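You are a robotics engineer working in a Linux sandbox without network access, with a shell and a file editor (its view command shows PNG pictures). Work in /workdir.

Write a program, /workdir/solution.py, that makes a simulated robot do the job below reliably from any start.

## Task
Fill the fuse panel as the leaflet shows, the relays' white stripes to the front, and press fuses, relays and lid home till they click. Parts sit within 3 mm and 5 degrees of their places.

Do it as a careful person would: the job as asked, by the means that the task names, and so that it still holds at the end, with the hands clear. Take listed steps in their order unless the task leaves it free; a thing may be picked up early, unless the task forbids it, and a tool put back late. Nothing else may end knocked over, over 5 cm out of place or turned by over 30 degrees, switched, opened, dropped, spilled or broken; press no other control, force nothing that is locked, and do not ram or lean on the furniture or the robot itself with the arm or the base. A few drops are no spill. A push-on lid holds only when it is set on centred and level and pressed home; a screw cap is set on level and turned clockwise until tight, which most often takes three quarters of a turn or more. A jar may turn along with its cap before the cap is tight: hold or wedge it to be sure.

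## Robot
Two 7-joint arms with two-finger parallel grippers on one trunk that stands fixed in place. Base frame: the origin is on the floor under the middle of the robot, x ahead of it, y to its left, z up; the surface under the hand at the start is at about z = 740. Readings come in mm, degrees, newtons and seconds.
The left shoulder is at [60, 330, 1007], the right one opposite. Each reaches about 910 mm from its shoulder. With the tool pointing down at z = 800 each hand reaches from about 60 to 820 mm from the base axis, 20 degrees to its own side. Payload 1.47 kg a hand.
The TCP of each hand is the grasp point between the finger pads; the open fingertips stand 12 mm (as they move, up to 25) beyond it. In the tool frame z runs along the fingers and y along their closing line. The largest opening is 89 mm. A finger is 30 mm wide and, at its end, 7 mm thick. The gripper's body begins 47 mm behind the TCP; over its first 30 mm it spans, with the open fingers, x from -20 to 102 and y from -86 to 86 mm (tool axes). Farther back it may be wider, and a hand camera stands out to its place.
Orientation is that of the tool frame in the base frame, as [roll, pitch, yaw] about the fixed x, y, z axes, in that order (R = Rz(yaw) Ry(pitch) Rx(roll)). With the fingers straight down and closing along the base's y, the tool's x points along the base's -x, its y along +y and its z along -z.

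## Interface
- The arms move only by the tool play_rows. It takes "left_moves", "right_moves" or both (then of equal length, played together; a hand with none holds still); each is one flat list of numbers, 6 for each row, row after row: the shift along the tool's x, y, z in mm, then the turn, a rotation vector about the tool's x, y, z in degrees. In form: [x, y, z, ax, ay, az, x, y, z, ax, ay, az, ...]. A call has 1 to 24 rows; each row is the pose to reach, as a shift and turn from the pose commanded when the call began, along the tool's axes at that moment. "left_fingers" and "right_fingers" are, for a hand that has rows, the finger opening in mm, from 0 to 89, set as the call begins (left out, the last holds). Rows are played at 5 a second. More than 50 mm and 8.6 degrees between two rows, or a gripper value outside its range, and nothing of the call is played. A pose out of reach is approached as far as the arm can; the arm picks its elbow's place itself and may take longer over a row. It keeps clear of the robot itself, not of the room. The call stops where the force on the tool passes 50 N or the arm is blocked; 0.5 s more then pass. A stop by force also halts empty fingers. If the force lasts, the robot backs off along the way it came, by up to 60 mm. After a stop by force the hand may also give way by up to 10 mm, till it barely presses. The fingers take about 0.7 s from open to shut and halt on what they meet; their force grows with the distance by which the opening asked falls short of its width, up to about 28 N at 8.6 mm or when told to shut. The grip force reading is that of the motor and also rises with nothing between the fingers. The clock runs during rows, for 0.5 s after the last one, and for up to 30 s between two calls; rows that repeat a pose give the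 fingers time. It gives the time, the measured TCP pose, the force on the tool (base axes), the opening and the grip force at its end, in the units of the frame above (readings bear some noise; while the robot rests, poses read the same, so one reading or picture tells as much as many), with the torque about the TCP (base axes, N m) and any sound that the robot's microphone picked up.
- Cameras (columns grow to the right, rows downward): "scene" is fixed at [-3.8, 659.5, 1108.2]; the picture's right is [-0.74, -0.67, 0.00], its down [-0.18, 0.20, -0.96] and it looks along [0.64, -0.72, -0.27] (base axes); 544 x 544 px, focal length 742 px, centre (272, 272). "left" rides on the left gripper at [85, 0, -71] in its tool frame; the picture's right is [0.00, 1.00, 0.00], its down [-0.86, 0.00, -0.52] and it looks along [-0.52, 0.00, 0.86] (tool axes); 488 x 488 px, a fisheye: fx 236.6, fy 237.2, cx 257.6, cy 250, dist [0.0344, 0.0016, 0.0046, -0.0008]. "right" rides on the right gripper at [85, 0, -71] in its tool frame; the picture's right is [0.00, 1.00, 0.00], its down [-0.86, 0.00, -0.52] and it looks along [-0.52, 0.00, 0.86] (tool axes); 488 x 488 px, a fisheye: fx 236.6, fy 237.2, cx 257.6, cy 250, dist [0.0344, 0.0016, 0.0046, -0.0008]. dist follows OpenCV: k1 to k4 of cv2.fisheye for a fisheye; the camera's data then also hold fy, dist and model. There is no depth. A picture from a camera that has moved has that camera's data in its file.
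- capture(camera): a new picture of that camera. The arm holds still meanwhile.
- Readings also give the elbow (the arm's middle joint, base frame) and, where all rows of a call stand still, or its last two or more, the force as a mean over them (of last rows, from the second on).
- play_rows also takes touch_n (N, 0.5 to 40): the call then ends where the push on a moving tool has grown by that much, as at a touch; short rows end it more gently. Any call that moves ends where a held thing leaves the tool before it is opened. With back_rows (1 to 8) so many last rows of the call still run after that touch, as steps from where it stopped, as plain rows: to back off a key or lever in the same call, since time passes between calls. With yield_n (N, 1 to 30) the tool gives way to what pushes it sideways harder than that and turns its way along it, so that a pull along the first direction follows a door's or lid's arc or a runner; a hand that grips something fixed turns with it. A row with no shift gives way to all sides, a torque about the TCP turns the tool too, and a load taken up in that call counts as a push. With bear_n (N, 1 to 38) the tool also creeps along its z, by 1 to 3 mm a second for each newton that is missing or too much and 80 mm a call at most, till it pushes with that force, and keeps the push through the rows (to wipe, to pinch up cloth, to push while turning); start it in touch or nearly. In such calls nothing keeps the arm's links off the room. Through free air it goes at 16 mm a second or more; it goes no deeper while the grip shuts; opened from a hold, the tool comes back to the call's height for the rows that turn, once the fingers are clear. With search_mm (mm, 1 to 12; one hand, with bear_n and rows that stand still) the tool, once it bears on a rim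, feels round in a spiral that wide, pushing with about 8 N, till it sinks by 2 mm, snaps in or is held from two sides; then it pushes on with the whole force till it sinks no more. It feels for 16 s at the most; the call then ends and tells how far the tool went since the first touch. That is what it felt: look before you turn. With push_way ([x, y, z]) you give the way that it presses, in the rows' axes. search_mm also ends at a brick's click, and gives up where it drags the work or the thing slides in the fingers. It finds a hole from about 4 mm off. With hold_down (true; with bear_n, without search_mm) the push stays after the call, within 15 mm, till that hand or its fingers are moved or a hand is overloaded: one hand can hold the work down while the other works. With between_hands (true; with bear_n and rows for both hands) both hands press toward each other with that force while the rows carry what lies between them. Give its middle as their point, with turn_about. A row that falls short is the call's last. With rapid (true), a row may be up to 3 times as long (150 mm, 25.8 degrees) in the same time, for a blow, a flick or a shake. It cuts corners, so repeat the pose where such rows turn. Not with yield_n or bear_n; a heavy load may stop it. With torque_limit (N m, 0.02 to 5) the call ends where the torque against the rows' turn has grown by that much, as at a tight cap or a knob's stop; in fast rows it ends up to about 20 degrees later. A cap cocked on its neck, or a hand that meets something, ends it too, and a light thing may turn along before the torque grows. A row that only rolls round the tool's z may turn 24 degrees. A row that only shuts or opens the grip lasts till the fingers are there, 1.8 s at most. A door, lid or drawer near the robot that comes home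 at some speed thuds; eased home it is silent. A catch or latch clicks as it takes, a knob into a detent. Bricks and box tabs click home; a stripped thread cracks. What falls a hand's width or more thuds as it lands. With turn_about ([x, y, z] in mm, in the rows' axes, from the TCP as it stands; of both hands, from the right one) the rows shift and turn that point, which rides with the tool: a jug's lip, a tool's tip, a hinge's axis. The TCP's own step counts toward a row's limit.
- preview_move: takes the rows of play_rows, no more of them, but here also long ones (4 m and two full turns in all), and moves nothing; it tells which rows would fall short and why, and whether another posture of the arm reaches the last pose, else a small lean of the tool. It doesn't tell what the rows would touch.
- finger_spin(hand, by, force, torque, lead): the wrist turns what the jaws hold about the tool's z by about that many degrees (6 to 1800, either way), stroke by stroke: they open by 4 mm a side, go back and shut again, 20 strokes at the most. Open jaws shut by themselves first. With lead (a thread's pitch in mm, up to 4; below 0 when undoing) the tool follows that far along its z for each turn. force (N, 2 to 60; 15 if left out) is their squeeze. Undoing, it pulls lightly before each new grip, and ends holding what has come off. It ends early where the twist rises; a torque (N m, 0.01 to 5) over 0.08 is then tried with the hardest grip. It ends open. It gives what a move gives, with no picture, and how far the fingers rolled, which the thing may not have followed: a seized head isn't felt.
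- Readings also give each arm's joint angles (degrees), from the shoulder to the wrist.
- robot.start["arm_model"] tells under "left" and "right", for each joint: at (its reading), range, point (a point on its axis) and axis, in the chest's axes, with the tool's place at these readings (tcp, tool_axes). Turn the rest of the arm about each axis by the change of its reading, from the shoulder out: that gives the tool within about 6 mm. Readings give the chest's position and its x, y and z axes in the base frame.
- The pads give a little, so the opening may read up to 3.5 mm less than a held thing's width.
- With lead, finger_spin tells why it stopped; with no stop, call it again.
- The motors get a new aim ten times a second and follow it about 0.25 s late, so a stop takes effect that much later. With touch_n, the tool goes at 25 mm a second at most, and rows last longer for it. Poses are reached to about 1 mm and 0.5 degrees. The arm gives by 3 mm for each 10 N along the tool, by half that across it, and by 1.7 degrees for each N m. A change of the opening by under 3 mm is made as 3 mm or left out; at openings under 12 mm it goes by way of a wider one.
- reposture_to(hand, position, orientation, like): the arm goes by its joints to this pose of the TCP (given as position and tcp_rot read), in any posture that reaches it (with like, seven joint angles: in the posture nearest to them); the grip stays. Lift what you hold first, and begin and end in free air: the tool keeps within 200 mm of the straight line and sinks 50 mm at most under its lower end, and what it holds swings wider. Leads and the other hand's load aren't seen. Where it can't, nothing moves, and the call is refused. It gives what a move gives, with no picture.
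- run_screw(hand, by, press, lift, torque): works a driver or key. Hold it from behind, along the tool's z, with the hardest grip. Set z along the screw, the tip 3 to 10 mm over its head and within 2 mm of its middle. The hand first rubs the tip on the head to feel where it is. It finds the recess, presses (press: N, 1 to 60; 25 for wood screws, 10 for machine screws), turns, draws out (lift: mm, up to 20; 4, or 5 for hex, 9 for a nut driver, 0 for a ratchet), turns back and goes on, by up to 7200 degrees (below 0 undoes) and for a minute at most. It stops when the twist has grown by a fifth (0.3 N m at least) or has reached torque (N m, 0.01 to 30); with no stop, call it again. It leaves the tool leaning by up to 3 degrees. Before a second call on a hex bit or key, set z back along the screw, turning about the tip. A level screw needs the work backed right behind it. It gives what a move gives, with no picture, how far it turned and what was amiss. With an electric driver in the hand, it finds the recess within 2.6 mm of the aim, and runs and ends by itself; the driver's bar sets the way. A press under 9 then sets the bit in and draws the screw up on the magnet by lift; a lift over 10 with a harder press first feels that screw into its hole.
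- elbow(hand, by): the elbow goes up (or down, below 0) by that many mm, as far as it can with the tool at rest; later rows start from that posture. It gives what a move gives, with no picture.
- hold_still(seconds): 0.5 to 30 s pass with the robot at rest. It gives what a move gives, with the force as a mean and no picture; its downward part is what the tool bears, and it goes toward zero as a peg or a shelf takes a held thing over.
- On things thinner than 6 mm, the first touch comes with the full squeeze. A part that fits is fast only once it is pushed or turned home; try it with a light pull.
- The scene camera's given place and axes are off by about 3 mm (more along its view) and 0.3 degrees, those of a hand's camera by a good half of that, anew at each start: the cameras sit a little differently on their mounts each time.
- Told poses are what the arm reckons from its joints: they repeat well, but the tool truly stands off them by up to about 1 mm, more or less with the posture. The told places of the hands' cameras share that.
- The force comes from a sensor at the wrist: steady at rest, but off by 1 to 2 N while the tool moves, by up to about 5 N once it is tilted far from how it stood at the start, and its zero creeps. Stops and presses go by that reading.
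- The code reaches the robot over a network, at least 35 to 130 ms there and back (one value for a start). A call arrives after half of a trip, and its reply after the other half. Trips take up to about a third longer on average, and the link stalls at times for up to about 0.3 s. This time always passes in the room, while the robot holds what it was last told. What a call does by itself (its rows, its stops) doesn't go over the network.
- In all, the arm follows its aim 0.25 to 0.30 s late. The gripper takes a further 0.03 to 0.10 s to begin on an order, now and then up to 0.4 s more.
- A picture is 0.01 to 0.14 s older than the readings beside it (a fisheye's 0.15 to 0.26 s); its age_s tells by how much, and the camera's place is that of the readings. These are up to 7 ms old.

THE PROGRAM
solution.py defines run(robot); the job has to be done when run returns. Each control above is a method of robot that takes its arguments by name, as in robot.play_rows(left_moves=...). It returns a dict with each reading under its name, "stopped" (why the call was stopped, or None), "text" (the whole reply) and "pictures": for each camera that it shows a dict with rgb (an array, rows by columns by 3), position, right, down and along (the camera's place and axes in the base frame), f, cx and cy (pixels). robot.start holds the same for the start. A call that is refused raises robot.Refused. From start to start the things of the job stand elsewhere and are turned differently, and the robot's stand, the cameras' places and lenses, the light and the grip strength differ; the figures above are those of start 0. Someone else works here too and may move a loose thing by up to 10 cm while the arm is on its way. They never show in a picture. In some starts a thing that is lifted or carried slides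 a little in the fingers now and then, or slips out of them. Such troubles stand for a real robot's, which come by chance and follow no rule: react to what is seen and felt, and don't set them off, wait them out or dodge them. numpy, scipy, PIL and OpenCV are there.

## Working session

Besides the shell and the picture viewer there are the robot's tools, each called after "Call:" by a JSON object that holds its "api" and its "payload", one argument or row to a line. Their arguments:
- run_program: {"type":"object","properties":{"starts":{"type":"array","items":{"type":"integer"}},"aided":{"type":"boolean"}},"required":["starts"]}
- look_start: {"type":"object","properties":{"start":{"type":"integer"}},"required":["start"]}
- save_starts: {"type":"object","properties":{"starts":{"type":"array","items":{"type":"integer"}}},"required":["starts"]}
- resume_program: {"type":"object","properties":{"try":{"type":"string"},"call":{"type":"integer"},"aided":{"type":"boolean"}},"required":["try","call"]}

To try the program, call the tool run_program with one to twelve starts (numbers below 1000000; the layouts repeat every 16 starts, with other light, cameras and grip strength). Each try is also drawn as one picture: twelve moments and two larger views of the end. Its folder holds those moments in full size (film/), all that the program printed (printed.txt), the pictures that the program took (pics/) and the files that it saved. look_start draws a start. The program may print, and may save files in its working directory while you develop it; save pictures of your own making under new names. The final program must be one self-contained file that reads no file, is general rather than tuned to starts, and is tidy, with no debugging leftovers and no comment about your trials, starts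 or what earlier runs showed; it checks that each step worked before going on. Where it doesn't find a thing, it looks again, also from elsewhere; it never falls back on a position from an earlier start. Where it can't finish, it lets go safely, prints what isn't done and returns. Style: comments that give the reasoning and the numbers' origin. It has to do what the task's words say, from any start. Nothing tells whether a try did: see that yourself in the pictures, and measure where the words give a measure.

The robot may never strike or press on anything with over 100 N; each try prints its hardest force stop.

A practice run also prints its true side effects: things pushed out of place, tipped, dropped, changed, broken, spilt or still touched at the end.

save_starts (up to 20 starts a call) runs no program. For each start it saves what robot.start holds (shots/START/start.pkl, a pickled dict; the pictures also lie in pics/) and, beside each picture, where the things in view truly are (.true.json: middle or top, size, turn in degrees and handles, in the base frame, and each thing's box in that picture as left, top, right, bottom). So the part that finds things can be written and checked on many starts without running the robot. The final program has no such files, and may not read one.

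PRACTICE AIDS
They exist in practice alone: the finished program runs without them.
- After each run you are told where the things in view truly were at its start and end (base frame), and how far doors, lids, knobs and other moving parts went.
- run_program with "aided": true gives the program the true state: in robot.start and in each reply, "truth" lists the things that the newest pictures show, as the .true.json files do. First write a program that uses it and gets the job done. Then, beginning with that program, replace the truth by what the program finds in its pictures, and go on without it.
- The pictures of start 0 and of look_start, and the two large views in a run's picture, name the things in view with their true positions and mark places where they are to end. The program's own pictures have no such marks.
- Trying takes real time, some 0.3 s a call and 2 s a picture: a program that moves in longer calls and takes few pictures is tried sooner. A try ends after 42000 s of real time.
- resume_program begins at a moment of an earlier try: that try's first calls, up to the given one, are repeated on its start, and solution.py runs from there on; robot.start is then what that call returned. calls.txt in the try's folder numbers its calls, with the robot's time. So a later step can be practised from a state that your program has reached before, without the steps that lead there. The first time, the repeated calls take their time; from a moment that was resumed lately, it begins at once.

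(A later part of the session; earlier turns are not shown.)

```bash
cd /workdir && cat src/42_shape.py src/44_find.py
```

```text
# ------------------------------------------------------------------ shapes

class Shape:
    """A part's body as a tapering block, with its origin in the middle of its underside.

    foot and top are (width, depth); pins is the length of what sticks out below.
    marks are further straight edges, each as its two ends.
    """

    def __init__(self, foot, top, height, pins, marks=()):
        self.width, self.depth = top
        self.height, self.pins = height, pins
        self.middle = UP * height / 2
        corners = np.array([[x * width / 2, y * depth / 2, z]
                            for (width, depth), z in ((foot, 0), (top, height))
                            for x, y in ((-1, -1), (1, -1), (1, 1), (-1, 1))])
        self.corners = corners
        # Points on each face, off its middle and its rim, where no lettering is.
        quads = corners[[[i, (i + 1) % 4, (i + 1) % 4 + 4, i + 4] for i in range(4)] + [[0, 1, 2, 3], [4, 5, 6, 7]]]
        self.patches = .6 * quads + .4 * quads.mean(1, keepdims=True)
        sides = [np.cross(corners[(i + 1) % 4] - corners[i], corners[i + 4] - corners[i])
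                 for i in range(4)]
        self.normals = unit(np.array(sides + [-UP, UP]))
        self.offsets = (self.normals * corners[[0, 1, 2, 3, 0, 4]]).sum(1)
        ends, faces = [], []
        for i in range(4):
            after, before = (i + 1) % 4, (i - 1) % 4
            ends += [corners[[i, after]], corners[[i + 4, after + 4]], corners[[i, i + 4]]]
            faces += [(i, 4), (i, 5), (i, before)]
        self.faces = np.array(faces)             # the two that meet in each of the 12 edges
        self.ends = np.array(ends + list(marks), float)

    def scores(self, places, axes, picture, image, reach):
        """For many poses: the step in likeness across the outline, and the edges' contrast.

        The image holds the likeness and the three log colours. Both scores go up to about 1.
        """
        eye = np.einsum("nij,ni->nj", axes, picture.pose.p - places)
        middles, spans = self.ends[:12].mean(1), self.ends[:12, 1] - self.ends[:12, 0]
        facing = (eye @ self.normals.T - self.offsets) / np.linalg.norm(eye, axis=1, keepdims=True)
        facing = facing[:, self.faces]
        across = np.cross(spans, unit(eye[:, None] - middles))
        sense = np.where((across * self.normals[self.faces].sum(1)).sum(-1, keepdims=True) < 0, -1, 1)
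        on_edge = middles[:, None] + np.linspace(-.39, .39, 4)[:, None] * spans[:, None]
        points = on_edge[:, :, None] + (sense * unit(across))[:, :, None, None] * [[-reach], [reach]]
        points = points.reshape(len(places), -1, 3) @ axes.swapaxes(1, 2) + places[:, None]
        values = picture.sample(picture.project(points), image).reshape(-1, 12, 4, 2, 4)
        step = values[..., 0, :] - values[..., 1, :]
        seen = np.isfinite(step[..., 0]).mean(-1)
        # A true edge steps the same way all along it, by 0.2 to 1; soft shadows give 0.1.
        contrast = seen * np.tanh(2 * np.linalg.norm(step[..., 1:].mean(2), axis=-1))
        length = np.linalg.norm(across, axis=-1)
        outline = length * (facing.prod(-1) < 0)
        inner = length * ramp(facing.min(-1), .1, .35)       # unless it merges with the outline
        total = (outline * (.25 + .75 * seen)).sum(1)        # what the gripper hides counts little
        return ((outline * np.nan_to_num(step[..., 0]).mean(-1)).sum(1) / total,
                ((outline + inner) * contrast).sum(1) / total)

    def shows(self, points, eye):
        """Whether the lines from these points to the eye miss the body."""
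        rate = unit(eye - points) @ self.normals.T
        meet = (self.offsets - .15 - points @ self.normals.T) / np.where(rate == 0, 1e-9, rate)
        enters = np.where(rate < 0, meet, 0).max(-1)
        return enters > np.where(rate >= 0, meet, np.inf).min(-1)


def blade_tips(middle, width, length):
    return [[(side * middle + end * width / 2, 0, -length) for end in (-1, 1)] for side in (-1, 1)]


STRIPE = [(-11.3, -12, 26.2), (11.3, -12, 26.2), (11.3, -8, 26.2), (-11.3, -8, 26.2)]
SHAPES = {
    "relay": Shape((27.4, 27.4), (27.4, 27.4), 26.2, 11.5,
                   [(STRIPE[i - 1], STRIPE[i]) for i in range(4)]),
    "maxi": Shape((28.2, 6.2), (29.2, 8.9), 21.5, 12.6, blade_tips(8, 8.2, 12.6)),
    "blade": Shape((18.1, 3.5), (19.1, 5.1), 12.3, 6.5, blade_tips(4.65, 5.2, 6.5)),
    "lid": Shape((217, 119), (217, 119), 45, 0)}


WEIGHTS = np.array([1, 2])     # of the two scores: a glaring or shaded face has edges but no colour


def search(shape, pictures, colour, guess, spread, axes=np.eye(3), count=400):
    """The pose near a guess that fits colour and edges best, and its two scores.

    spread is the guess's uncertainty: shifts along these axes (mm) and turns of the body
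    about them (degrees). Each round draws poses round the best tenth of the last.
    """
    spread, middle = np.array(spread, float), guess.at(shape.middle)
    images = []
    for picture in pictures:
        # Fill in lettering and stripe, which are up to a fifth of the body wide.
        size = int(shape.depth / 5 * picture.focal[0] / np.linalg.norm(middle - picture.pose.p))
        like = likeness(picture, colour)
        filled = cv2.morphologyEx(np.nan_to_num(like), cv2.MORPH_CLOSE, np.ones((size | 1, size | 1)))
        images.append(np.dstack([np.maximum(like, filled), picture.colours]))
    random = np.random.default_rng(0)
    best = random.normal(size=(count, 6)) * spread
    drawn = best
    for reach in np.geomspace(np.clip(2 * spread[0] - 2.5, 1.5, min(.4 * shape.depth, 10)), .9, 8):
        turns = turn(drawn[:, 3:] @ axes.T) @ guess.R
        places = middle + drawn[:, :3] @ axes.T - turns @ shape.middle
        scores = np.mean([shape.scores(places, turns, picture, image, reach)
                          for picture, image in zip(pictures, images)], 0)
        order = np.argsort(.03 * ((drawn / (spread + 1e-6)) ** 2).sum(1) - WEIGHTS @ scores)
        best = drawn[order[:count // 12]]
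        drawn = best[random.integers(len(best) // 2, size=count // 2)]
        drawn += random.normal(size=drawn.shape) * np.minimum(.6 * best.std(0) + .03 * spread, spread)
        drawn[:2] = best[0], np.zeros(6)
    return Pose(places[order[0]], turns[order[0]]), scores[:, order[0]]


def refine(shape, pictures, pose, prior, spread, axes=np.eye(3)):
    """Fit the shape's edges to the pictures' own, to a fraction of a pixel.

    The fit is drawn towards a prior pose that is good to spread (as in search).
    """
    spread = np.maximum(spread, 1e-3)
    spans = shape.ends[:, 1] - shape.ends[:, 0]
    # Each edge counts as two halves, so that its direction tells too.
    middles = np.concatenate([shape.ends.mean(1) + end * spans for end in (-.21, .21)])
    spans = np.concatenate([spans, spans]) * .18
    offsets = np.arange(-3.2, 3.21, .2)
    slope = np.linspace(-1, 1, 9)

    def posed(x):
        turned = turn(axes @ (x[3:] * spread[3:])) @ prior.R
        return Pose(prior.at(shape.middle) + axes @ (x[:3] * spread[:3]) - turned @ shape.middle, turned)

    x = np.append((pose.at(shape.middle) - prior.at(shape.middle)) @ axes,
                  turn_vector(pose.R @ prior.R.T) @ axes) / spread
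    for _ in range(2):
        seen = []
        for picture in pictures:
            pixels = picture.project(pose.at(middles[:, None] + np.linspace(-1, 1, 5)[:, None] * spans[:, None]))
            along = pixels[:, -1] - pixels[:, 0]
            normals = unit(along)[:, ::-1] * [-1, 1]
            profiles = picture.sample(pixels[:, None] + offsets[:, None, None] * normals[:, None, None]).mean(2)
            windows = np.lib.stride_tricks.sliding_window_view(profiles, len(slope), 1)
            contrast = np.linalg.norm(windows @ slope, axis=-1)
            best, fraction, peaked = peaks(contrast)
            found = pixels[:, 2] + (offsets[4 + best] + .2 * fraction)[:, None] * normals
            strength = contrast.max(1) / (profiles.mean((1, 2)) + 20)
            good = (peaked & shape.shows(middles, pose.inverse().at(picture.pose.p))
                    & (picture.sample(pixels[:, 2], picture.clear) > .5))
            # A long and strong edge is good to 0.3 pixels.
            weight = good * ramp(strength, .15, .8) * ramp(np.linalg.norm(along, axis=1), 0, 8) / .3
            seen.append((picture, found, normals * weight[:, None]))

        def misfit(x):
            points = posed(x).at(middles)
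            edges = np.concatenate([((picture.project(points) - found) * normals).sum(1)
                                    for picture, found, normals in seen])
            return np.append(x, np.sign(edges) * 1.5 * np.sqrt(np.log1p((edges / 1.5) ** 2)))

        x = least_squares(misfit, x, max_nfev=15).x
        pose = posed(x)
    return pose


# ------------------------------------------------------------------ finding parts

# Heights at which a part may rest: table, long holder, short holder, panel, lid.
FLOORS = (TABLE_Z, 754.0, 760.0, PANEL_Z, 785.0)
HOLDERS = {"blade": 754.0, "maxi": 760.0}
LYING, UPTURNED = turn([90, 0, 0]), turn([180, 0, 0])
WORKPLACE = Pose([610, -110, 0], spin(-90)), 1100, 520     # what the arms can work on
# In a plan: the height at which a part shows best, the radius that it fills, and that of a
# ring which is clear of it.
BLOBS = {"relay": (760, 11, 36), "maxi": (765, 7, 30), "blade": (760, 4, 19), "lid": (785, 50, 150)}


class Part:
    def __init__(self, kind, colour, pose, pictures=()):
        self.kind, self.colour, self.pose = kind, colour, pose
        self.pictures = list(pictures)           # of it and its surroundings
        self.shape = SHAPES[kind]

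    @property
    def middle(self):
        return self.pose.at(self.shape.middle)

    @property
    def upright(self):
        return self.pose.R[2, 2] > .5

    @property
    def upturned(self):
        return self.pose.R[2, 2] < -.5

    def hull(self, margin):
        """Corners of a box round the body and its pins."""
        shape = self.shape
        return self.pose.at([(x * (shape.width / 2 + margin), y * (shape.depth / 2 + margin), z)
                             for x in (-1, 1) for y in (-1, 1)
                             for z in (-shape.pins - margin, shape.height + margin)])

    def placed(self, middle, axes):
        """The same part with the middle of its body elsewhere, and with other axes."""
        return Part(self.kind, self.colour, Pose(middle - axes @ self.shape.middle, axes), self.pictures)


def sightings(pictures, kind, colour, panel, on_panel, area=WORKPLACE):
    """Patches of this part's colour and size, as (score, place), the likeliest first."""
    height, inner, outer = BLOBS[kind]
    frame, width, depth = area
    pitch = max(1.5, inner / 5)
    points = Pose([*frame.p[:2], height], frame.R).at(grid(width, depth, pitch))
    from_panel = panel.inverse().at(points)
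    over_panel = (abs(from_panel[..., :2]) < [118, 68]).all(-1)      # with a margin for its height
    radius = np.linalg.norm(grid(2.4 * outer, 2.4 * outer, pitch), axis=-1)
    disc, ring = radius < inner, abs(radius - outer) < .15 * outer

    def mean_over(kernel, image):
        return cv2.filter2D(image, -1, kernel / kernel.sum())

    total, weights = 0, 1e-3
    for picture in pictures:
        pixels = picture.project(points)
        like = around = np.nan_to_num(picture.sample(pixels, likeness(picture, colour)))
        if colour == "white":                    # in the midst of grey or black it is lettering
            around = np.nan_to_num(picture.sample(pixels, likeness(picture, "grey")))
        # On the panel only solid patches count: the printed frames are 2.4 mm wide.
        solid = on_panel * cv2.morphologyEx(like, cv2.MORPH_OPEN, np.ones((4, 4)))
        patch = (mean_over(disc, np.where(over_panel, solid, like))
                 - 1.5 * mean_over(ring, np.where(over_panel, solid, around)))
        # The steepest view of a place counts most.
        weight = (unit(picture.pose.p - points)[..., 2] ** 8
                  * mean_over(disc, picture.sample(pixels, picture.clear)) ** 4)
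        total, weights = total + weight * patch, weights + weight
    score = cv2.GaussianBlur(total / weights, (0, 0), .6 * inner / pitch)
    score[(from_panel[..., 1] > LEAFLET_BEHIND + 20) & (abs(from_panel[..., 0]) < 300)] = 0
    found = []
    while score.max() > .12 and len(found) < 5:
        found.append((score.max(), points.reshape(-1, 3)[score.argmax()]))
        score[np.linalg.norm(points - found[-1][1], axis=-1) < 1.4 * outer] = 0
    return found


def shows_colour(part, pictures):
    """How surely, from 0 to 1, the faces of a part in this pose have its colour."""
    votes, shade = dict.fromkeys([*HUES, "white", "grey"], 0), []
    points, normals = part.pose.at(part.shape.patches), part.shape.normals @ part.pose.R.T
    for picture in pictures:
        pixels = picture.project(points)
        facing = np.einsum("fpk,fk->fp", unit(picture.pose.p - points), normals)
        facing *= picture.sample(pixels, picture.clear)
        for colour in votes:
            like = picture.sample(pixels, likeness(picture, colour))
            votes[colour] += np.nansum(like * ramp(facing, .1, 1))
        # Level faces may glare, and the top is lettered: only plain, upright sides tell the shade.
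        plain = (abs(normals[:4, 2:]) < .5) & (facing[:4] > .15)
        shade += list(picture.sample(pixels[:4], picture.colours)[plain][:, 2])
    hue = max(HUES, key=votes.get)
    if votes[hue] > .4 * votes["grey"]:
        return float(hue == part.colour)
    if part.colour == "white":
        return ramp(votes["white"] / (votes["grey"] + 1e-3), .1, .5)
    if part.colour == "grey":      # grey sides have a lightness of -0.25 to -0.55, black ones below -0.75
        return ramp(np.median(shade or [-1]), -.8, -.45)
    return float(part.colour == "black")         # the grey relay is in its place before that is asked


def stripe_contrast(relay, pictures):
    """How much lighter a relay is all along its stripe's place than on either side of it."""
    lines = relay.pose.at([[(x, y, relay.shape.height) for x in (-9, -5, -2, 2, 5, 9)]
                           for y in (-10, -12.9, -7.1)])
    contrasts = [0]
    for picture in pictures:
        stripe, *beside = picture.sample(picture.project(lines), picture.colours)[..., 2]
        contrasts.append(stripe.min() - np.mean(beside, 1).max())
    return max(contrasts)


def pins_shown(part, pictures):
    """How much bare metal shows where the pins of a part in this pose would be."""
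    shape, total = part.shape, 0
    points = np.array([(x * shape.width, y * shape.depth, -z * shape.pins)
                       for x in (-.3, -.15, .15, .3) for y in (-.25, 0, .25) for z in (.35, .55, .75)])
    for picture in pictures:
        metal = picture.sample(picture.project(part.pose.at(points)),
                               likeness(picture, "white") + .5 * likeness(picture, "grey"))
        total += np.nansum(metal * shape.shows(points, part.pose.inverse().at(picture.pose.p)))
    return total / len(points) / len(pictures)


def examine(pictures, kind, colour, spot, panel):
    """How surely (0 to 1) the first picture shows such a part at a spot, and that part.

    Each way of resting is tried at its own height; the second picture tells them apart.
    """
    shape = SHAPES[kind]
    if kind == "lid":
        rests, spread = [(np.eye(3), TABLE_Z + shape.height / 2)], (25, 25, 1, 0, 0, 50)
    elif kind == "relay":                        # its body is as good as a cube
        rests = [(np.eye(3), floor + shape.height / 2 + pins)
                 for floor in (TABLE_Z, PANEL_Z) for pins in (0, shape.pins)]
        spread = (5, 5, 3, 0, 0, 30)
    else:
        rests = [(np.eye(3), floor + shape.height / 2) for floor in (HOLDERS[kind], PANEL_Z + .6 * shape.pins)]
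        rests += [(LYING, floor + shape.depth / 2) for floor in FLOORS] + [(UPTURNED, TABLE_Z + shape.height / 2)]
        spread = (3, 3, 1.5, 0, 0, 55)
    fits, pixel = [], pictures[0].project(spot)
    for axes, height in rests:
        axes = spin(-90) @ axes
        guess = Pose(pictures[0].at_height(pixel, height) - axes @ shape.middle, axes)
        fits.append(search(shape, pictures, colour, guess, spread, count=700))
    pose, scores = max(fits, key=lambda fit: WEIGHTS @ fit[1])
    part = Part(kind, colour, refine(shape, pictures, pose, pose, (1, 1, 1, 0, 0, 3)), pictures)
    if kind == "relay" or abs(part.pose.R[2, 2]) < .5:
        part = which_way_round(part, pictures)
    x, y, z = panel.inverse().at(part.middle)
    if abs(x) < 103 and abs(y) < 54 and z < 0:   # a corner of the panel itself
        fit = 0
    elif abs(x) < 112 and abs(y) < 62:           # its print scores up to 1.9, a part on it 2 to 3
        fit = ramp(WEIGHTS @ scores, 1.5, 2.2) * ramp(scores[0], .1, .3)
    else:                                        # a true outline scores 0.37 or more
        fit = ramp(WEIGHTS @ scores, .8, 1.2) * ramp(scores[0], .2, .38)
    return min(fit, shows_colour(part, pictures)), part


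def which_way_round(part, pictures):
    """An outline leaves open where stripe and pins are: look for them."""
    turns = [spin(angle) @ part.pose.R for angle in (0, 90, 180, 270)]
    # On its pins, a relay has its middle 24.6 mm above the table; else it is 13.7 mm.
    if part.kind == "relay" and part.middle[2] > TABLE_Z + 19:
        upright = max((part.placed(part.middle, axes) for axes in turns),
                      key=lambda relay: stripe_contrast(relay, pictures))
        if stripe_contrast(upright, pictures) > .12:     # a stripe gives 0.3 to 1, a plain face 0
            return upright
    options = [axes @ LYING for axes in turns] if part.kind == "relay" else turns[::2]
    lying = max((part.placed(part.middle, axes) for axes in options),
                key=lambda tried: pins_shown(tried, pictures))
    if part.kind == "relay" and pins_shown(lying, pictures) < .2:    # pins give 0.4 to 1
        return part.placed(part.middle, part.pose.R @ UPTURNED)
    return lying


def blocked(points, pictures):
    """How many points may lie in something: low ones through which no picture sees the table."""
    points = points[points[:, 2] < CLEAR_Z]
    free = np.zeros(len(points), bool)
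    for picture in pictures:
        free |= picture.sample(picture.project(points), picture.bare) > .5
    return len(points) - free.sum()
```

```bash
cd /workdir && cat src/48_grips.py src/50_hand.py
```

```text
# ------------------------------------------------------------------ grips
# Every part is taken by its ends, so that the fingers fit between its neighbours in the panel
# and the camera looks at it from behind. A grasp is the tool's pose in the part's frame.

# opening: before the grip; width: as read in the grip; floor: height of the fingers' lowest
# corner above the part's underside; seat: height of that underside above the panel when home;
# entry: the way from where the part meets the panel till it is home; hop: a little less than
# the width of its funnel; probe: the force at which a part that has found its way has given.
Grip = namedtuple("Grip", "opening width floor seat entry hop probe")
GRIPS = {"relay": Grip(45, 28.4, 4, .8, 10.7, 1.9, 13),
         "maxi": Grip(41, 29.3, 4, .6, 12, 1.6, 9),
         "blade": Grip(27, 19.1, 2, .1, 6.4, 1.3, 9),
         "lid": Grip(85, 69.9, 48, -12, 12, 2.2, 9)}
# How far a load may be off the planned grasp (spreads for search: ahead, along the closing line
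# and up), as it is taken, and once it has slid or pivoted between the pads.
TAKEN, SLID = (2.5, .4, .5, .5, 1.2, .5), (2.5, .6, 4, .5, 10, .5)
SEEN = (1.5, 1.5, .3, 0, 0, 3)             # the same for a resting part, as examine tells it
LEANS = (10, 16, 22, 28, 34, 40, 46, 52)   # leaning the tool lets the arm reach farther
TIP_FROM, TIP_TO = -30, 60     # the widest leans at which camera and wrist keep off the table
PIVOT_LEAN, PIVOT_TO = 50, 22  # the lean while a fuse is pivoted, and that at which it is upright after


def end_grasp(kind, lean):
    """For an upright part. The more the fingers lean, the nearer their corner comes to it."""
    grip, axes = GRIPS[kind], tool_axes(90, lean)
    ahead = min(SHAPES[kind].depth, 28) / 4 + 8 * max(0, 1 - lean / 45)
    corner = np.array([0, -ahead, grip.floor])
    return Pose(corner - axes @ [-15, 0, finger_length(grip.width)], axes)


def relay_grasp(relay, towards, lean):
    """For a relay however it rests: the fingertips at the middle of its body."""
    axes = tool_axes(towards, lean)
    return relay.pose.inverse() * Pose(relay.middle - 21 * axes[:, 2], axes)


def flat_grasp(fuse, towards):
    """For a fallen fuse: its cap 4 mm inside the fingers' corner, their tips 1 mm off the floor."""
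    shape, axes = fuse.shape, tool_axes(towards, 0)
    cap = fuse.pose.at(UP * (shape.height - 1.5))
    corner = 11 if axes[:, 0] @ fuse.pose.R[:, 2] < -.5 else -11
    tip = finger_length(GRIPS[fuse.kind].width) + 1 - (1.5 if fuse.upturned else shape.depth / 2)
    return fuse.pose.inverse() * Pose(cap - axes @ [corner, 0, tip], axes)

# ------------------------------------------------------------------ the hands

# From arm_model: the last wrist joint is 247 mm behind the TCP, the one before it 76 mm
# beside that, and the stretched arm spans 649 mm. The rest is kept for the elbow.
WRIST_BACK, WRIST_ASIDE, ARM_SPAN = 247.0, 76.0, 632.0
SHOULDER_OVER = 125.0                      # joint 1 stays under 100 unless the upper arm has flipped
CRUISE_Z = CLEAR_Z + 50                    # a relay's pins hang 42 mm below the TCP


def fingertips(opening):
    """The corners of the fingers' ends, in the tool frame."""
    return np.array([(x, side * (opening / 2 + y), finger_length(opening))
                     for x in (-15, 15) for side in (-1, 1) for y in (0, 7)])


def gripper_points(opening):
    """Points all over the gripper, in the tool frame, with a few mm to spare."""
    tip, half = finger_length(opening), opening / 2
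    fingers = [(x, side * (half + y), tip - z) for x in (-15, 0, 15) for side in (-1, 1)
               for y, z in ((2, 0), (9, 0), (10, 14), (18, 20), (26, 40), (42, 60))]
    body = [(x, y, z) for x, half_width, z in ((-25, 60, -47), (30, 60, -47), (70, 28, -45), (108, 28, -45),
                                               (118, 28, -80), (-45, 50, -90), (-50, 40, -130))
            for y in np.linspace(-half_width, half_width, 5)]
    return np.array(fingers + body)


class Hand:
    def __init__(self, robot, name):
        self.robot, self.name = robot, name
        self.side = 1 if name == "left" else -1
        self.shoulder = np.array([60.0, 330.0 * self.side, 1007.0])
        self.mount = np.zeros(6)         # its camera's error, see calibrate
        self.table = self.panel = None   # the table's colour and the panel's pose, as it sees them
        self.load = None                 # the part that it holds, posed in the tool frame
        self.lost_at = None              # where a load slipped out
        self.clicked = False             # whether a fit was heard to snap
        self.tare = np.zeros(3)          # the force that it read in free air before a push
        self.read(robot.start)

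    def read(self, reply):
        def value(key):
            return np.array(reply[f"{self.name}_{key}"], float)
        axes = Rotation.from_euler("xyz", value("tcp_rot"), degrees=True).as_matrix()
        self.pose = Pose(value("position"), axes)
        self.force, self.joints = value("wrist_force"), value("joint angles")
        self.width = float(value("width"))
        self.stopped, self.text = reply["stopped"], reply["text"]
        self.clicked |= "snap" in self.text

    def call(self, control, **arguments):
        try:
            self.read(getattr(self.robot, control)(**arguments))
        except self.robot.Refused as refusal:
            raise Trouble(f"the robot refused: {refusal}") from refusal

    def split(self, pose):
        """An orientation as a tilt (rotation vector) and the camera's heading before it.

        Also gives the heading from the shoulder to the wrist: with the camera on that
        side, joint 7 is in the middle of its range.
        """
        fingers = pose.R[:, 2]
        tilt = unit(np.cross(-UP, fingers)) * np.degrees(np.arccos(np.clip(-fingers[2], -1, 1)))
        outward = heading(pose.p - WRIST_BACK * fingers - self.shoulder)
        return tilt, outward + wrap(heading(turn(-tilt) @ pose.R[:, 0]) - outward), outward

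    def reaches(self, pose):
        """Whether the arm gets there, with room in joint 7, clear of leaflet and parked hand."""
        fingers = pose.R[:, 2]
        wrist = pose.p - WRIST_BACK * fingers - self.shoulder
        lengthwise = wrist @ fingers
        span = np.hypot(lengthwise, np.linalg.norm(wrist - lengthwise * fingers) - WRIST_ASIDE)
        _, camera, outward = self.split(pose)
        # A lean across the arm rolls joint 5, and joint 7 has to make up for it.
        off = abs(camera - outward)
        roll = max(off, off + 1.15 * lean_of(pose.R) * np.sin(np.radians(off)))
        x, y, z = (self.panel or Pose([2000, 0, 0], spin(-90))).inverse().at(pose.at([120, 0, -60]))
        return (260 < span < ARM_SPAN and off < 130 and roll < 150 and self.side * pose.p[1] > -330
                and (y < LEAFLET_BEHIND + .7 * (z + PANEL_Z - TABLE_Z) or abs(x) > 380))

    def path(self, goal, step):
        """Poses on a straight line to the goal, turning the way joint 7 allows."""
        tilt, camera, outward = self.split(self.pose)
        wound = outward + self.side * self.joints[6]
        camera = wound + wrap(camera - wound)
        new_tilt, new_camera, _ = self.split(goal)
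        angle = np.hypot(np.linalg.norm(new_tilt - tilt), new_camera - camera)
        count = int(max(np.linalg.norm(goal.p - self.pose.p) / step, angle / 7.5)) + 1
        return [Pose(self.pose.p + share * (goal.p - self.pose.p),
                     turn(tilt + share * (new_tilt - tilt))
                     @ tool_axes(camera + share * (new_camera - camera), 0))
                for share in np.arange(1, count + 1) / count]

    def play(self, poses, fingers=None, **options):
        """One call. Rows count from the commanded pose, which in free air is the read one."""
        steps = [self.pose.inverse() * pose for pose in poses]
        options[self.name + "_moves"] = [float(number) for step in steps
                                         for number in (*step.p, *turn_vector(step.R))]
        if fingers is not None:
            options[self.name + "_fingers"] = float(fingers)
        self.call("play_rows", **options)
        if self.load and self.width < GRIPS[self.load.kind].width - 5:
            self.lost_at, self.load = self.pose.at(self.load.middle), None
            raise Trouble("it slipped out of the fingers")

    def move(self, goal, fingers=None, step=40.0):
        """Go to a pose through free air and come to rest there."""
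        for _ in range(5):
            poses = self.path(goal, step)
            self.play((poses + poses[-1:])[:24], fingers)
            if self.stopped:
                if self.load:
                    self.grip(0)                 # tells whether the load is still there
                raise Trouble(f"the {self.name} hand was stopped: {self.stopped}")
            if abs(self.joints[0]) > SHOULDER_OVER and min(self.pose.p[2], goal.p[2]) > CRUISE_Z - 5:
                self.unwind()
            off = self.pose.inverse() * goal
            if np.linalg.norm(off.p) < 2 and np.linalg.norm(turn_vector(off.R)) < 1:
                return
        raise Trouble(f"the {self.name} hand does not get to {goal.p.round()}")

    def raised(self, pose):
        """The pose, lifted so far that gripper and load pass over everything on the table."""
        height = CRUISE_Z + (35 if self.load and self.load.kind == "lid" else 0)
        return pose.moved(UP * max(0, height - pose.p[2]))

    def rise(self):
        if self.raised(self.pose).p[2] > self.pose.p[2] + 8:
            self.move(self.raised(self.pose), step=15)

    def travel(self, goal, fingers=None):
        """Up, across and down to a pose."""
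        self.rise()
        self.move(self.raised(goal), fingers, step=30 if self.load else 40)
        if self.pose.p[2] > goal.p[2] + 2:
            self.move(goal, step=15)

    def feel_down(self, depth, step, force):
        """Lower the tool, but stop at a touch; tells whether there was one."""
        count, start = int(np.ceil(depth / step)), self.pose
        self.play([start.moved(-UP * depth * (row + 1) / count) for row in range(count)], touch_n=force)
        return bool(self.stopped)

    def grip(self, opening):
        self.play([self.pose] * 4, opening)

    def unwind(self):
        """The arm may go on with its wrist or its shoulder flipped over: set that right."""
        if (abs(self.joints[[0, 2, 4]]) < [SHOULDER_OVER, 75, 75]).all() and self.joints[5] > 5:
            return
        self.play(self.path(self.pose.moved(UP * max(0, 930 - self.pose.p[2])), 20))
        place = [520.0, float(np.clip(self.pose.p[1], -400, 400)), 950.0]
        outward = heading(place - self.shoulder)
        angles = Rotation.from_matrix(tool_axes(outward, 10)).as_euler("xyz", degrees=True)
        try:
            self.call("reposture_to", hand=self.name, position=place, orientation=angles.tolist(),
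                      like=[float(-self.side * outward), 20, 0, 110, 0, 45, 0])
        except Trouble as trouble:               # a flipped arm still gets to most poses
            print(f"The {self.name} arm stays as it is: {trouble}")

    def park(self):
        """Out of the other hand's way, and clear of the work."""
        rest = Pose([420, self.side * 570, 1000], tool_axes(self.side * 35, 10))
        if np.linalg.norm(self.pose.p - rest.p) > 10:
            self.travel(rest)
            self.unwind()
            self.travel(rest)

    def picture(self):
        # A picture is 0.2 s old, and the arm still creeps by half a mm after a move.
        self.call("hold_still", seconds=.5)
        data = self.robot.capture(camera=self.name)["pictures"][self.name]
        picture = Picture(data, self.pose, self.width, self.mount)
        picture.hand = self
        table = relate_to_table(picture, self.table)
        self.table = table if self.table is None else self.table
        return picture

    def view(self, target, height, aside=0, beyond=0, swing=0, lean=16):
        """A pose with the camera so far above a target, to its left and beyond it; or None.

        The fingers hide what lies more than 27 degrees behind the tool's axis, so where the
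        arm needs a greater lean to get there, the camera looks from the near side.
        """
        towards = heading(target - self.shoulder) + swing
        leans = sorted(range(0, 57, 4), key=lambda angle: abs(angle - lean))
        for further, tried in product((0, 35, 70), leans):       # further: if it is too near the shoulder
            axes = tool_axes(towards, tried)
            ahead = min(beyond + further, height * np.tan(np.radians(20 - tried)))
            pose = Pose(target + spin(towards) @ [ahead, aside, height] - axes @ CAMERA, axes)
            pose = pose.moved(UP * max(0, CLEAR_Z + 32 - pose.p[2]))
            if self.reaches(pose):
                return pose
        return None

    def calibrate(self, close, far):
        """Find the camera mount's error and the panel's pose; tells whether that worked.

        The panel has to lie alike in all the close pictures. And the fingers have to show
        where they are, for a load is centred between them.
        """
        seen = [(picture, fit_panel(picture, self.panel)) for picture in close]
        seen = [(picture, picture.pose.inverse() * pose) for picture, pose in seen if pose]
        if len(seen) < 3:
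            return False
        column = np.median([picture.finger_column() for picture in close + far])

        def misfit(x):
            # Weights: a mount is good to 3 mm and 0.25 degrees, a told pose to 0.5 and 0.15.
            errors = [x[:3] / 3, x[3:6] / .25]
            for picture, local in seen:
                picture.remount(x[:6])
                pose = picture.pose * local
                fingers = picture.project(picture.tool.at([15, 0, finger_length(0) - 3.5]))
                errors += [(pose.p - [x[6], x[7], PANEL_Z]) / .5,
                           turn_vector(pose.R @ spin(-x[8])) / .15, [(fingers[0] - column) / .3]]
            return np.concatenate(errors)

        x = least_squares(misfit, [0] * 6 + [*self.panel.p[:2], self.panel.yaw], loss="soft_l1").x
        self.mount, self.panel = x[:6], Pose([x[6], x[7], PANEL_Z], spin(x[8]))
        for picture in far:
            picture.remount(self.mount)
        return True
```

```bash
cd /workdir && cat src/60_job.py
```

```text
# ------------------------------------------------------------------ the job

# Where to try next after a miss, in a part's hops: most often it is off to the back
# or front, because one camera tells a held part's distance least well.
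HOPS = ((0, 0), (0, 1), (0, -1), (1, 0), (-1, 0), (0, 2), (0, -2), (1, 1), (-1, -1), (1, -1), (-1, 1))
PUSH_N = 42.0        # fits take up to about 35 N, and a call stops at 50
STIFFNESS = 1.15     # N/mm, of the arm against a downward push


class Job:
    def __init__(self, robot):
        self.hands = [Hand(robot, "right"), Hand(robot, "left")]
        self.panel = None
        self.overview = []       # pictures of the whole workplace
        self.seated = []         # the parts that are home
        self.tried = []          # where it was found at each attempt
        self.lead = None         # where the part in work was last seen or let go

    def only(self, hand):
        """Make room for one hand."""
        for other in self.hands:
            if other is not hand:
                other.park()
        return hand

    # ---- looking

    def look(self, hand, view, fingers=0):
        hand.travel(view, fingers)
        picture = hand.picture()
        for part in self.seated:
            picture.hide(part.hull(2))
        return picture

    def survey(self, number):
        """Picture the workplace: at first from high up, then from lower and from other places."""
        self.overview = []
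        for hand in self.hands:
            self.only(hand)
            if number == 0:
                spots = [(610, -450), (610, -150)] if hand.side < 0 else [(610, 250), (610, 50)]
            else:
                across = (-560, -380, -200) if hand.side < 0 else (330, 150, -30)
                spots = [(x, y + 45 * (number - 1)) for x, way in ((480, 1), (720, -1)) for y in across[::way]]
            views = [hand.view(np.array([*spot, TABLE_Z]), 250 if number else 330) for spot in spots]
            self.overview += [self.look(hand, view) for view in views if view]

    def prepare(self):
        """Find the panel, and let each hand learn its camera's mount on it."""
        for number in range(3):
            self.survey(number)
            score, self.panel = max(map(search_panel, self.overview), key=lambda found: found[0])
            if score > .35 and all(self.calibrate(hand) for hand in self.hands[::-1]):
                return
        raise Trouble("the panel is nowhere to be seen")

    def calibrate(self, hand):
        self.only(hand).panel = self.panel
        views = [hand.view(self.panel.p, 185, swing=swing, lean=lean)
                 for swing, lean in ((-45, 16), (0, 38), (0, 4), (45, 16))]
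        far = [picture for picture in self.overview if picture.hand is hand]
        done = hand.calibrate([self.look(hand, view) for view in views if view], far)
        self.panel = hand.panel
        return done

    def find(self, kind, colour):
        """Look closely at each likely place; when none is left, survey anew and ask for less."""
        for number in range(4):
            if number:
                self.survey(number)
            places = [place for _, place in sightings(self.overview, kind, colour, self.panel, number > 0)]
            if self.lead is not None:
                places.insert(0, self.lead)
            best, least = None, .5 - .12 * number
            for sure, part in (found for place in places for found in self.inspect(kind, colour, place)):
                # What could not be taken twice is perhaps something else: it has to wait.
                if sure > least and sum(np.linalg.norm(part.middle - spot) < 8 for spot in self.tried) < 2 + number:
                    best, least = part, sure
                if least > .7:
                    break
            if best:
                self.lead = best.middle
                self.tried.append(best.middle)
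                return best
        raise NotFound("it is nowhere to be seen")

    def inspect(self, kind, colour, place):
        """Yield what parts of this sort lie at or near a place, each seen from several sides."""
        height, size = (230, 560) if kind == "lid" else (180, 320)
        hands = [hand for hand in self.hands if hand.view(place, height)]
        if not hands:
            return
        hand = self.only(min(hands, key=lambda hand: np.linalg.norm(place - hand.shoulder)))
        wide = self.look(hand, hand.view(place, height))
        spots = sightings([wide], kind, colour, self.panel, kind != "lid", (Pose(place, spin(-90)), size, size))
        spots.sort(key=lambda spot: np.linalg.norm(spot[1] - place) / 300 - spot[0])
        for _, spot in spots[:2]:
            # A top may glare and a side be lettered, so look at it from two sides too.
            above, low = hand.view(spot, height), height - 15
            beside = hand.view(spot, low, 80 * hand.side) or hand.view(spot, low, -80 * hand.side)
            near = np.linalg.norm((spot - hand.shoulder)[:2]) < 560
            lengthwise = hand.view(spot, low, beyond=70, lean=0) if near else hand.view(spot, low, beyond=-90)
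            if above and beside:
                first = wide if np.linalg.norm((spot - place)[:2]) < 50 else self.look(hand, above)
                pictures = [first] + [self.look(hand, view) for view in (beside, lengthwise) if view]
                yield examine(pictures, kind, colour, spot, self.panel)

    # ---- handling

    def feasible(self, hand, pose):
        return hand.reaches(pose) and hand.reaches(hand.raised(pose))

    def pick(self, hand, part, grasp):
        """Take a part. It may have been moved meanwhile, so go in gently and look once more."""
        grip = GRIPS[part.kind]
        self.only(hand).travel(hand.raised(part.pose * grasp), grip.opening)
        for _ in range(3):
            goal = part.pose * grasp
            if hand.feel_down(hand.pose.p[2] - goal.p[2] - 3, 5, 4):
                raise Trouble("the fingers met something on the way down")
            picture = hand.picture()
            pose, scores = search(part.shape, [picture], part.colour, part.pose, SEEN)
            part.pose = refine(part.shape, [picture], pose, part.pose, SEEN)
            # White turns grey in the hand's shade, so it shows by its edges alone.
            if WEIGHTS @ scores < .75 or part.colour in HUES and not shows_colour(part, [picture]):
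                raise Trouble("it is no longer where it was seen")
            off = goal.inverse() * (part.pose * grasp)
            if abs(off.p[0]) < 2 and abs(off.p[1]) < 1.5 and abs(turn_vector(off.R)).max() < 4:
                break
            hand.move(hand.pose.moved(UP * 35), step=15)
            hand.move((part.pose * grasp).moved(UP * 38))
        if part.kind != "relay" and not part.upright:
            # A fallen fuse is so thin that the fingers have to feel for its floor.
            hand.feel_down(8, 1.5, 3)
            hand.play([hand.pose.moved(UP * 1.2)] * 2)
        else:
            hand.play([hand.pose.moved(-UP * (hand.pose.p[2] - goal.p[2]))] * 2)
        for picture in self.overview:
            picture.hide(part.hull(5))
        hand.grip(0)
        if abs(hand.width - grip.width) > 2.5:
            raise Trouble(f"the fingers shut to {hand.width:.1f} mm, not to {grip.width}")
        # The pads centre the part between them and square it up.
        held = hand.pose.inverse() * part.pose
        planned = grasp.inverse()
        hand.load = part.placed(held.at(part.shape.middle) * [1, 0, 1], planned.R)
        hand.play([hand.pose.moved(UP * rise) for rise in (2, 5, 9, 14, 20, 28)])

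    def measure(self, hand, loose):
        """See how the load sits in the fingers now: it can slide and pivot between the pads.

        One camera tells distance and pitch poorly, so the grasp tells those as long as that fits.
        """
        load, picture = hand.load, hand.picture()
        expected, axes = hand.pose * load.pose, spin(hand.pose.yaw)
        colour = load.colour if load.colour in HUES else "shaded"
        for spread, enough in ((TAKEN, 1.5), (SLID, .8))[loose:]:        # a good fit scores 2 to 3
            pose, scores = search(load.shape, [picture], colour, expected, spread, axes)
            if WEIGHTS @ scores > enough:
                load.pose = hand.pose.inverse() * refine(load.shape, [picture], pose, expected, spread, axes)
                return

    def put_down(self, hand, spot, axes):
        """Set the load down on the table with the tool's axes as given, and let go."""
        load = hand.load
        goal = Pose([*(spot[:2] - (axes @ load.middle)[:2]), 0], axes)
        lowest = goal.at(np.vstack([load.hull(0), fingertips(hand.width)]))[:, 2].min()
        hand.travel(goal.moved(UP * (TABLE_Z + 40 - lowest)))
        start = hand.pose.p[2]
        touched = hand.feel_down(30, 5, 4) or hand.feel_down(33, 1.4, 3)
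        if not touched or start - hand.pose.p[2] < 22:       # it may have slid down by 18 mm
            raise Trouble("the table is not where it should be set down")
        self.lead = hand.pose.at(load.middle)
        self.let_go(hand)

    def let_go(self, hand):
        opening, hand.load = GRIPS[hand.load.kind].opening, None
        hand.grip(opening)
        hand.rise()

    def free_spot(self, near, pictures, choices):
        """The nearest spot on the table and a choice, for which all poses are feasible and clear.

        choices(spot) yields (choice, [(hand, tool pose, opening), ...]).
        """
        spots = [np.array([x, y, TABLE_Z]) for x in range(430, 640, 35) for y in range(-540, 330, 35)]
        room = grid(70, 70, 10).reshape(-1, 3) + 12 * UP
        best = None
        for spot in sorted(spots, key=lambda spot: np.linalg.norm(spot - near)):
            if blocked(room + spot, pictures):
                continue
            for choice, poses in choices(spot):
                if all(self.feasible(hand, pose) for hand, pose, _ in poses):
                    count = sum(blocked(pose.at(gripper_points(opening)), pictures) for _, pose, opening in poses)
                    if count == 0:
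                        return spot, choice
                    if best is None or count < best[0]:
                        best = count, spot, choice
        if best is None or best[0] > 4:
            raise Trouble("there is no free place on the table to turn it")
        return best[1:]

    def look_round(self, hand, part):
        """New pictures of the table in front of a hand, to tell where there is room."""
        middle = np.clip(part.middle[1], -350, 120)
        views = [hand.view(np.array([530, middle + y, TABLE_Z]), 300, lean=4) for y in (-130, 130)]
        return [self.look(self.only(hand), view) for view in views if view]

    # ---- seating

    def home(self, kind, x, y, panel):
        return panel * Pose([x, y, GRIPS[kind].seat])

    def porch(self, hand, socket):
        """A pose in front of the panel, where the load shows against bare table."""
        load, options = hand.load, []
        for x in (0, -60, 60, -120, 120):
            for y in (-150, -200):
                pose = hand.raised(self.panel * Pose([socket[0] + x, y, 0]) * load.pose.inverse())
                eye, corners = pose.at(CAMERA), pose.at(load.hull(6))
                behind = eye + (corners - eye) * (TABLE_Z + 15 - eye[2]) / (corners[:, 2:] - eye[2])
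                options.append((not hand.reaches(pose), blocked(behind, self.overview), len(options), pose))
        return min(options)[-1]

    def press(self, hand, goal, start, entry, probe=PUSH_N):
        """Lower the tool from above a goal till something clicks, or holds out against it.

        The arm gives sideways under a push, which would pivot a part in the fingers, so each
        step makes up for that. What hasn't given way at the probing force is pushed no further.
        Gives the height of the first touch, and whether the thing went in.
        """
        hand.move(goal.moved(UP * start), step=10)
        hand.clicked, hand.tare = False, hand.force
        floor = PANEL_Z + .5 - goal.at(fingertips(hand.width))[:, 2].min()
        touch, anchor, yielded, last = None, None, np.zeros(2), 0
        for _ in range(60):
            force, off = hand.force - hand.tare, hand.pose.p - goal.p
            touch = off[2] if touch is None and force[2] > 1.8 else touch
            anchor = off if anchor is None and force[2] > 8 else anchor
            inside = touch is not None and (off[2] < touch - .6 or off[2] < entry - 6)
            # The click comes 3 mm before home; with the tool much lower, the grip is only sliding.
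            if (hand.clicked or hand.stopped or force[2] > (PUSH_N if inside else probe)
                    or off[2] < max(floor, min(touch or 0, 6) - 5.5)):
                break
            if touch is None:
                sideways = np.clip(-.6 * off[:2], -.6, .6) * (off[2] > entry + 2)
            else:
                # Yield to the funnel, then hold that place; and foresee what the next step needs.
                sideways = .27 * force[:2] + (0 if anchor is None else .7 * (anchor - off)[:2])
                sideways += (yielded + sideways) * np.clip(force[2] - last, 0, 2) / max(force[2], 5)
                yielded += sideways
            last = force[2]
            hand.play([hand.pose.moved([*sideways, -2.5 if touch is None and off[2] > entry + 5 else -1.7])])
        if not hand.stopped:                     # take the push off the way it came on
            hand.play([hand.pose.moved([*-.8 * yielded, .85 * force[2] / STIFFNESS])] * 2)
        for _ in range(3):
            force = hand.force - hand.tare
            if force[2] < 2.5:
                break
            hand.play([hand.pose.moved([*.27 * force[:2], .7 * force[2] / STIFFNESS])])
        return touch, inside

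    def resists(self, hand):
        """Whether the load holds out against a pull of 3 N."""
        hand.play([hand.pose.moved(UP * ((hand.force - hand.tare)[2] + 3.5) / STIFFNESS)] * 2)
        pull = -(hand.force - hand.tare)[2]
        hand.play([hand.pose.moved(-UP * max(pull, 0) / STIFFNESS)] * 2)
        return pull > 1.3

    def seat(self, hand, x, y, loose):
        """Bring the load to its socket, feel for the way in, and press it home."""
        load, grip = hand.load, GRIPS[hand.load.kind]
        for attempt in range(4):
            hand.travel(self.porch(hand, (x, y)))
            self.measure(hand, loose or attempt > 0)
            home = self.home(load.kind, x, y, hand.panel)
            hover = (home * load.pose.inverse()).moved(UP * (grip.entry + 14))
            if not (-8 < lean_of(hover.R) < 60 and hand.reaches(hover)):
                raise Trouble("it has turned in the fingers")
            hand.travel(hover)
            # Seen from here, socket and load share the errors of the arm and of the camera.
            seen = load.kind != "lid" and fit_panel(hand.picture(), hand.panel)
            if seen:
                home = Pose(self.home(load.kind, x, y, seen).p, home.R)
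            hops, start = list(HOPS), grip.entry + 11
            for number in range(len(HOPS)):
                goal = home * Pose([*np.multiply(hops.pop(0), grip.hop), 0]) * load.pose.inverse()
                touch, inside = self.press(hand, goal, start, grip.entry, grip.probe)
                # A fuse that isn't in would fall over when it is let go.
                if hand.clicked or inside and (load.kind not in HOLDERS or self.resists(hand)):
                    self.lead = home.at(load.shape.middle)
                    self.let_go(hand)
                    if not hand.clicked:
                        self.push_home(hand, load.kind, x, y)
                    self.seated.append(Part(load.kind, load.colour, home))
                    return
                hand.play([hand.pose.moved(UP * (goal.p[2] + start - hand.pose.p[2]))] * 2)
                # A miss tells the load's height, and with that its distance from the camera.
                error, start = (-6 if touch is None else touch) - grip.entry, grip.entry + 5
                if abs(error) > 1.2 and load.kind != "lid":
                    sight = load.pose.p - CAMERA
                    load.pose = load.pose.moved(sight * error / -(hand.pose.R @ sight)[2])
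                    hops = hops if number else list(HOPS)
                if inside or abs(error) > 5:     # it has moved in the fingers: look again
                    break
        raise Trouble("it does not find its way in")

    def push_home(self, holder, kind, x, y):
        """The grip gave way before the click: push on the part's top with the shut fingers."""
        def goal(hand, lean):
            # Their lowest corner is ahead of a narrow top, so the far one clears the relays.
            top = self.home(kind, x, y, hand.panel).at([0, 0, 64 if kind == "lid" else SHAPES[kind].height])
            axes = tool_axes(self.panel.yaw + 90, lean)
            return Pose(top - axes @ [-14 if kind == "relay" else -8, 0, finger_length(0)], axes)

        hand, lean = min(((hand, lean) for hand in self.hands for lean in (2, 6) + LEANS
                          if self.feasible(hand, goal(hand, lean))),
                         key=lambda option: option[1] + 12 * (option[0] is not holder))
        start = GRIPS[kind].entry + 6
        self.only(hand).travel(goal(hand, lean).moved(UP * start), 0)
        for _ in range(2):
            self.press(hand, goal(hand, lean), start, 3)
            if hand.clicked:
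                return hand.rise()
        raise Trouble("it does not click home")

    # ---- one part, from wherever it is to its place

    def cheapest(self, options):
        options = list(options)
        return min(options, key=lambda option: option[0])[1:] if options else None

    def in_the_way(self, part, grasp):
        return blocked((part.pose * grasp).at(gripper_points(GRIPS[part.kind].opening)), part.pictures)

    def direct_grasps(self, part, x, y):
        """Grasps of an upright part that also do for seating it, as (cost, hand, part, grasp)."""
        home = self.home(part.kind, x, y, self.panel)
        for hand in self.hands:
            for angle in (0,) if part.kind == "relay" else (0, 180):
                same = part.placed(part.middle, spin(angle) @ part.pose.R)
                for lean in LEANS:
                    grasp = end_grasp(part.kind, lean)
                    if self.feasible(hand, same.pose * grasp) and self.feasible(hand, home * grasp):
                        _, camera, outward = hand.split(same.pose * grasp)
                        cost = lean + abs(camera - outward) / 20 + np.linalg.norm(same.middle - hand.shoulder) / 50
                        yield cost, hand, same, grasp
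                        break

    def install(self, kind, colour, x, y):
        self.lead, self.tried = None, []
        for _ in range(12):
            try:
                part = self.find(kind, colour)
                direct = part.upright and self.cheapest(self.direct_grasps(part, x, y))
                if direct:
                    hand, part, grasp = direct
                    self.pick(hand, part, grasp)
                elif kind == "relay":
                    self.right_relay(part, x, y)
                    continue
                elif part.upright:
                    raise NotFound("no hand reaches both it and its place")
                else:
                    hand = self.raise_fuse(part, x, y)
                    if hand is None:
                        continue
                self.seat(hand, x, y, loose=not direct)
                hand.unwind()
                return
            except NotFound:
                raise
            except Trouble as trouble:
                print(f"{colour} {kind}: {trouble}")
                self.recover()
        raise Trouble("too many attempts went wrong")

    def right_relay(self, relay, x, y):
        """One step towards a relay that stands with its stripe to the front."""
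        opening, sideways = GRIPS["relay"].opening, relay.pose.R[2, 2] ** 2 < .5
        across = heading(relay.pose.R[:, 2 if sideways else 1])
        grasps = [(hand, relay_grasp(relay, across + angle, lean), angle, lean)
                  for hand in self.hands for angle in (0, 90, 180, 270) for lean in (TIP_FROM, 5, 15, 25, 35)]
        grasps = [option for option in grasps if self.feasible(option[0], relay.pose * option[1])]
        if not grasps:
            raise NotFound("no hand reaches it")
        nearest = min((option[0] for option in grasps), key=lambda hand: np.linalg.norm(relay.middle - hand.shoulder))
        relay.pictures = relay.pictures + self.look_round(nearest, relay)

        def cost(hand, grasp, angle, lean):
            # Pins between the pads would spoil the grip.
            return (10 * self.in_the_way(relay, grasp) + abs(lean) / 3 + 5 * (hand is not nearest)
                    + 1000 * (sideways and angle % 180))

        tipping = [option for option in grasps if option[3] == TIP_FROM and relay.pose.R[2, 2] < .5
                   and not (sideways and option[2]) and not self.in_the_way(relay, option[1])]
        hand, grasp, angle, lean = min(tipping or [option for option in grasps if option[3] > 0],
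                                       key=lambda option: cost(*option))

        def choices(spot):
            outward = heading(spot - hand.shoulder)
            for swing in (0, 30, -30, 60, -60) + (() if tipping else (90, -90, 120, -120)):
                axes = tool_axes(outward + swing, TIP_TO if tipping else lean)
                turned = axes @ grasp.R.T
                after = relay.placed(spot + UP * (24.6 if turned[2, 2] > .5 else 13.7), turned)
                poses = [(hand, after.pose * grasp, opening)]
                if turned[2, 2] < .5 and not tipping:
                    towards = heading(turned[:, 2]) if sideways else outward + swing
                    poses.append((hand, after.pose * relay_grasp(after, towards, TIP_FROM), opening))
                elif not tipping and not any(self.direct_grasps(after, x, y)):
                    continue
                yield axes, poses

        spot, axes = self.free_spot(relay.middle, relay.pictures, choices)
        self.pick(hand, relay, grasp)
        self.put_down(hand, spot, axes)
        hand.unwind()

    def raise_fuse(self, fuse, x, y):
        """Take a lying fuse and pivot it upright in the fingers; gives the hand, if it got so far.

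        No lean of the tool turns it by a full quarter with the fingers clear of the panel. So
        its blades are drawn over the back edge of a seated relay, and it turns between the pads.
        """
        towards, opening = heading(fuse.pose.R[:, 2]), GRIPS[fuse.kind].opening
        socket = self.home(fuse.kind, x, y, self.panel)
        able = [hand for hand in self.hands if self.feasible(hand, socket * end_grasp(fuse.kind, PIVOT_TO))]
        grasp = flat_grasp(fuse, towards)
        takers = [hand for hand in able if self.feasible(hand, fuse.pose * grasp)]
        if fuse.upturned or not takers:
            self.shift_fuse(fuse, able)
            return None
        hand = min(takers, key=lambda hand: np.linalg.norm(fuse.middle - hand.shoulder))
        self.pick(hand, fuse, grasp)

        shape, axes = fuse.shape, tool_axes(self.panel.yaw + 90, PIVOT_LEAN)
        cap = hand.load.pose.at(UP * (shape.height - 1.5))
        length = shape.height + shape.pins - 1.2
        relay = SHAPES["relay"]
        edge = self.home("relay", *LEAFLET[1][2:], hand.panel) * Pose([0, relay.depth / 2, relay.height])
        before, after = np.radians([90 - PIVOT_LEAN, PIVOT_LEAN - PIVOT_TO])
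        low = length * np.cos(before) - 5
        way = [(length * np.sin(before) + 4, low), (2, low + .15 * length),
               (-length * np.sin(after) - 3, length * np.cos(after) - .5)]
        poses = [Pose(edge.at([0, back, up]) - axes @ cap, axes) for back, up in way]
        hand.travel(poses[0])
        for pose in poses[1:]:
            hand.move(pose, step=3)
        hand.rise()
        upright = end_grasp(fuse.kind, PIVOT_TO).R.T
        hand.load.pose = Pose(cap - upright @ (UP * (shape.height - 1.5)), upright)
        return hand

    def shift_fuse(self, fuse, able):
        """Lay a fallen fuse down anew, so that one of these hands can take it from its cap's side."""
        across = heading(fuse.pose.R[:, 1 if fuse.upturned else 2])
        grasps = [(hand, flat_grasp(fuse, across + angle)) for hand in self.hands for angle in (0, 180)]
        grasps = [(hand, grasp) for hand, grasp in grasps if self.feasible(hand, fuse.pose * grasp)]
        if not grasps:
            raise NotFound("no hand reaches it")
        hand, grasp = min(grasps, key=lambda option: np.linalg.norm(fuse.middle - option[0].shoulder))
        opening = GRIPS[fuse.kind].opening

        def choices(spot):
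            for towards in range(-120, 121, 30):
                after = fuse.placed(spot + UP * fuse.shape.depth / 2, spin(towards + 90) @ LYING)
                # One that stood on its cap is let go aslant, and settles on its side.
                pose = Pose(spot + 28 * UP, tool_axes(towards, 55)) if fuse.upturned else after.pose * grasp
                for taker in able:
                    yield pose.R, [(hand, pose, opening), (taker, after.pose * flat_grasp(after, towards), opening)]

        spot, axes = self.free_spot(fuse.middle, self.look_round(hand, fuse), choices)
        self.pick(hand, fuse, grasp)
        self.put_down(hand, spot, axes)
        hand.unwind()

    def recover(self):
        """After a trouble: no load in the hands, and the fingers clear of everything."""
        for hand in self.hands:
            def choices(spot):
                axes = tool_axes(heading(spot - hand.shoulder), np.clip(lean_of(hand.pose.R), 0, 55))
                yield axes, [(hand, Pose(spot + 35 * UP, axes), GRIPS[hand.load.kind].opening)]

            for attempt in range(4):
                try:
                    if hand.load and attempt < 3:
                        near = hand.pose.p - [60 * attempt, 0, 0]
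                        self.put_down(hand, *self.free_spot(near, self.overview, choices))
                    if hand.lost_at is not None:
                        self.lead, hand.lost_at = np.append(hand.lost_at[:2], TABLE_Z + 20), None
                    elif hand.load or hand.pose.p[2] < CRUISE_Z - 20 and hand.width > 5:
                        hand.load = None
                        hand.grip(min(hand.width + 8, 89))
                    hand.park()
                    break
                except Trouble as trouble:
                    print(f"While clearing the {hand.name} hand: {trouble}")


def run(robot):
    job = Job(robot)
    steps = LEAFLET + [("lid", "black", 0, 0)]
    try:
        job.prepare()
        while steps:
            job.install(*steps[0])
            steps.pop(0)
    except Trouble as trouble:
        print(f"Stopped: {trouble}. Not fitted:", ", ".join(f"{colour} {kind}" for kind, colour, *_ in steps))
    job.recover()
```

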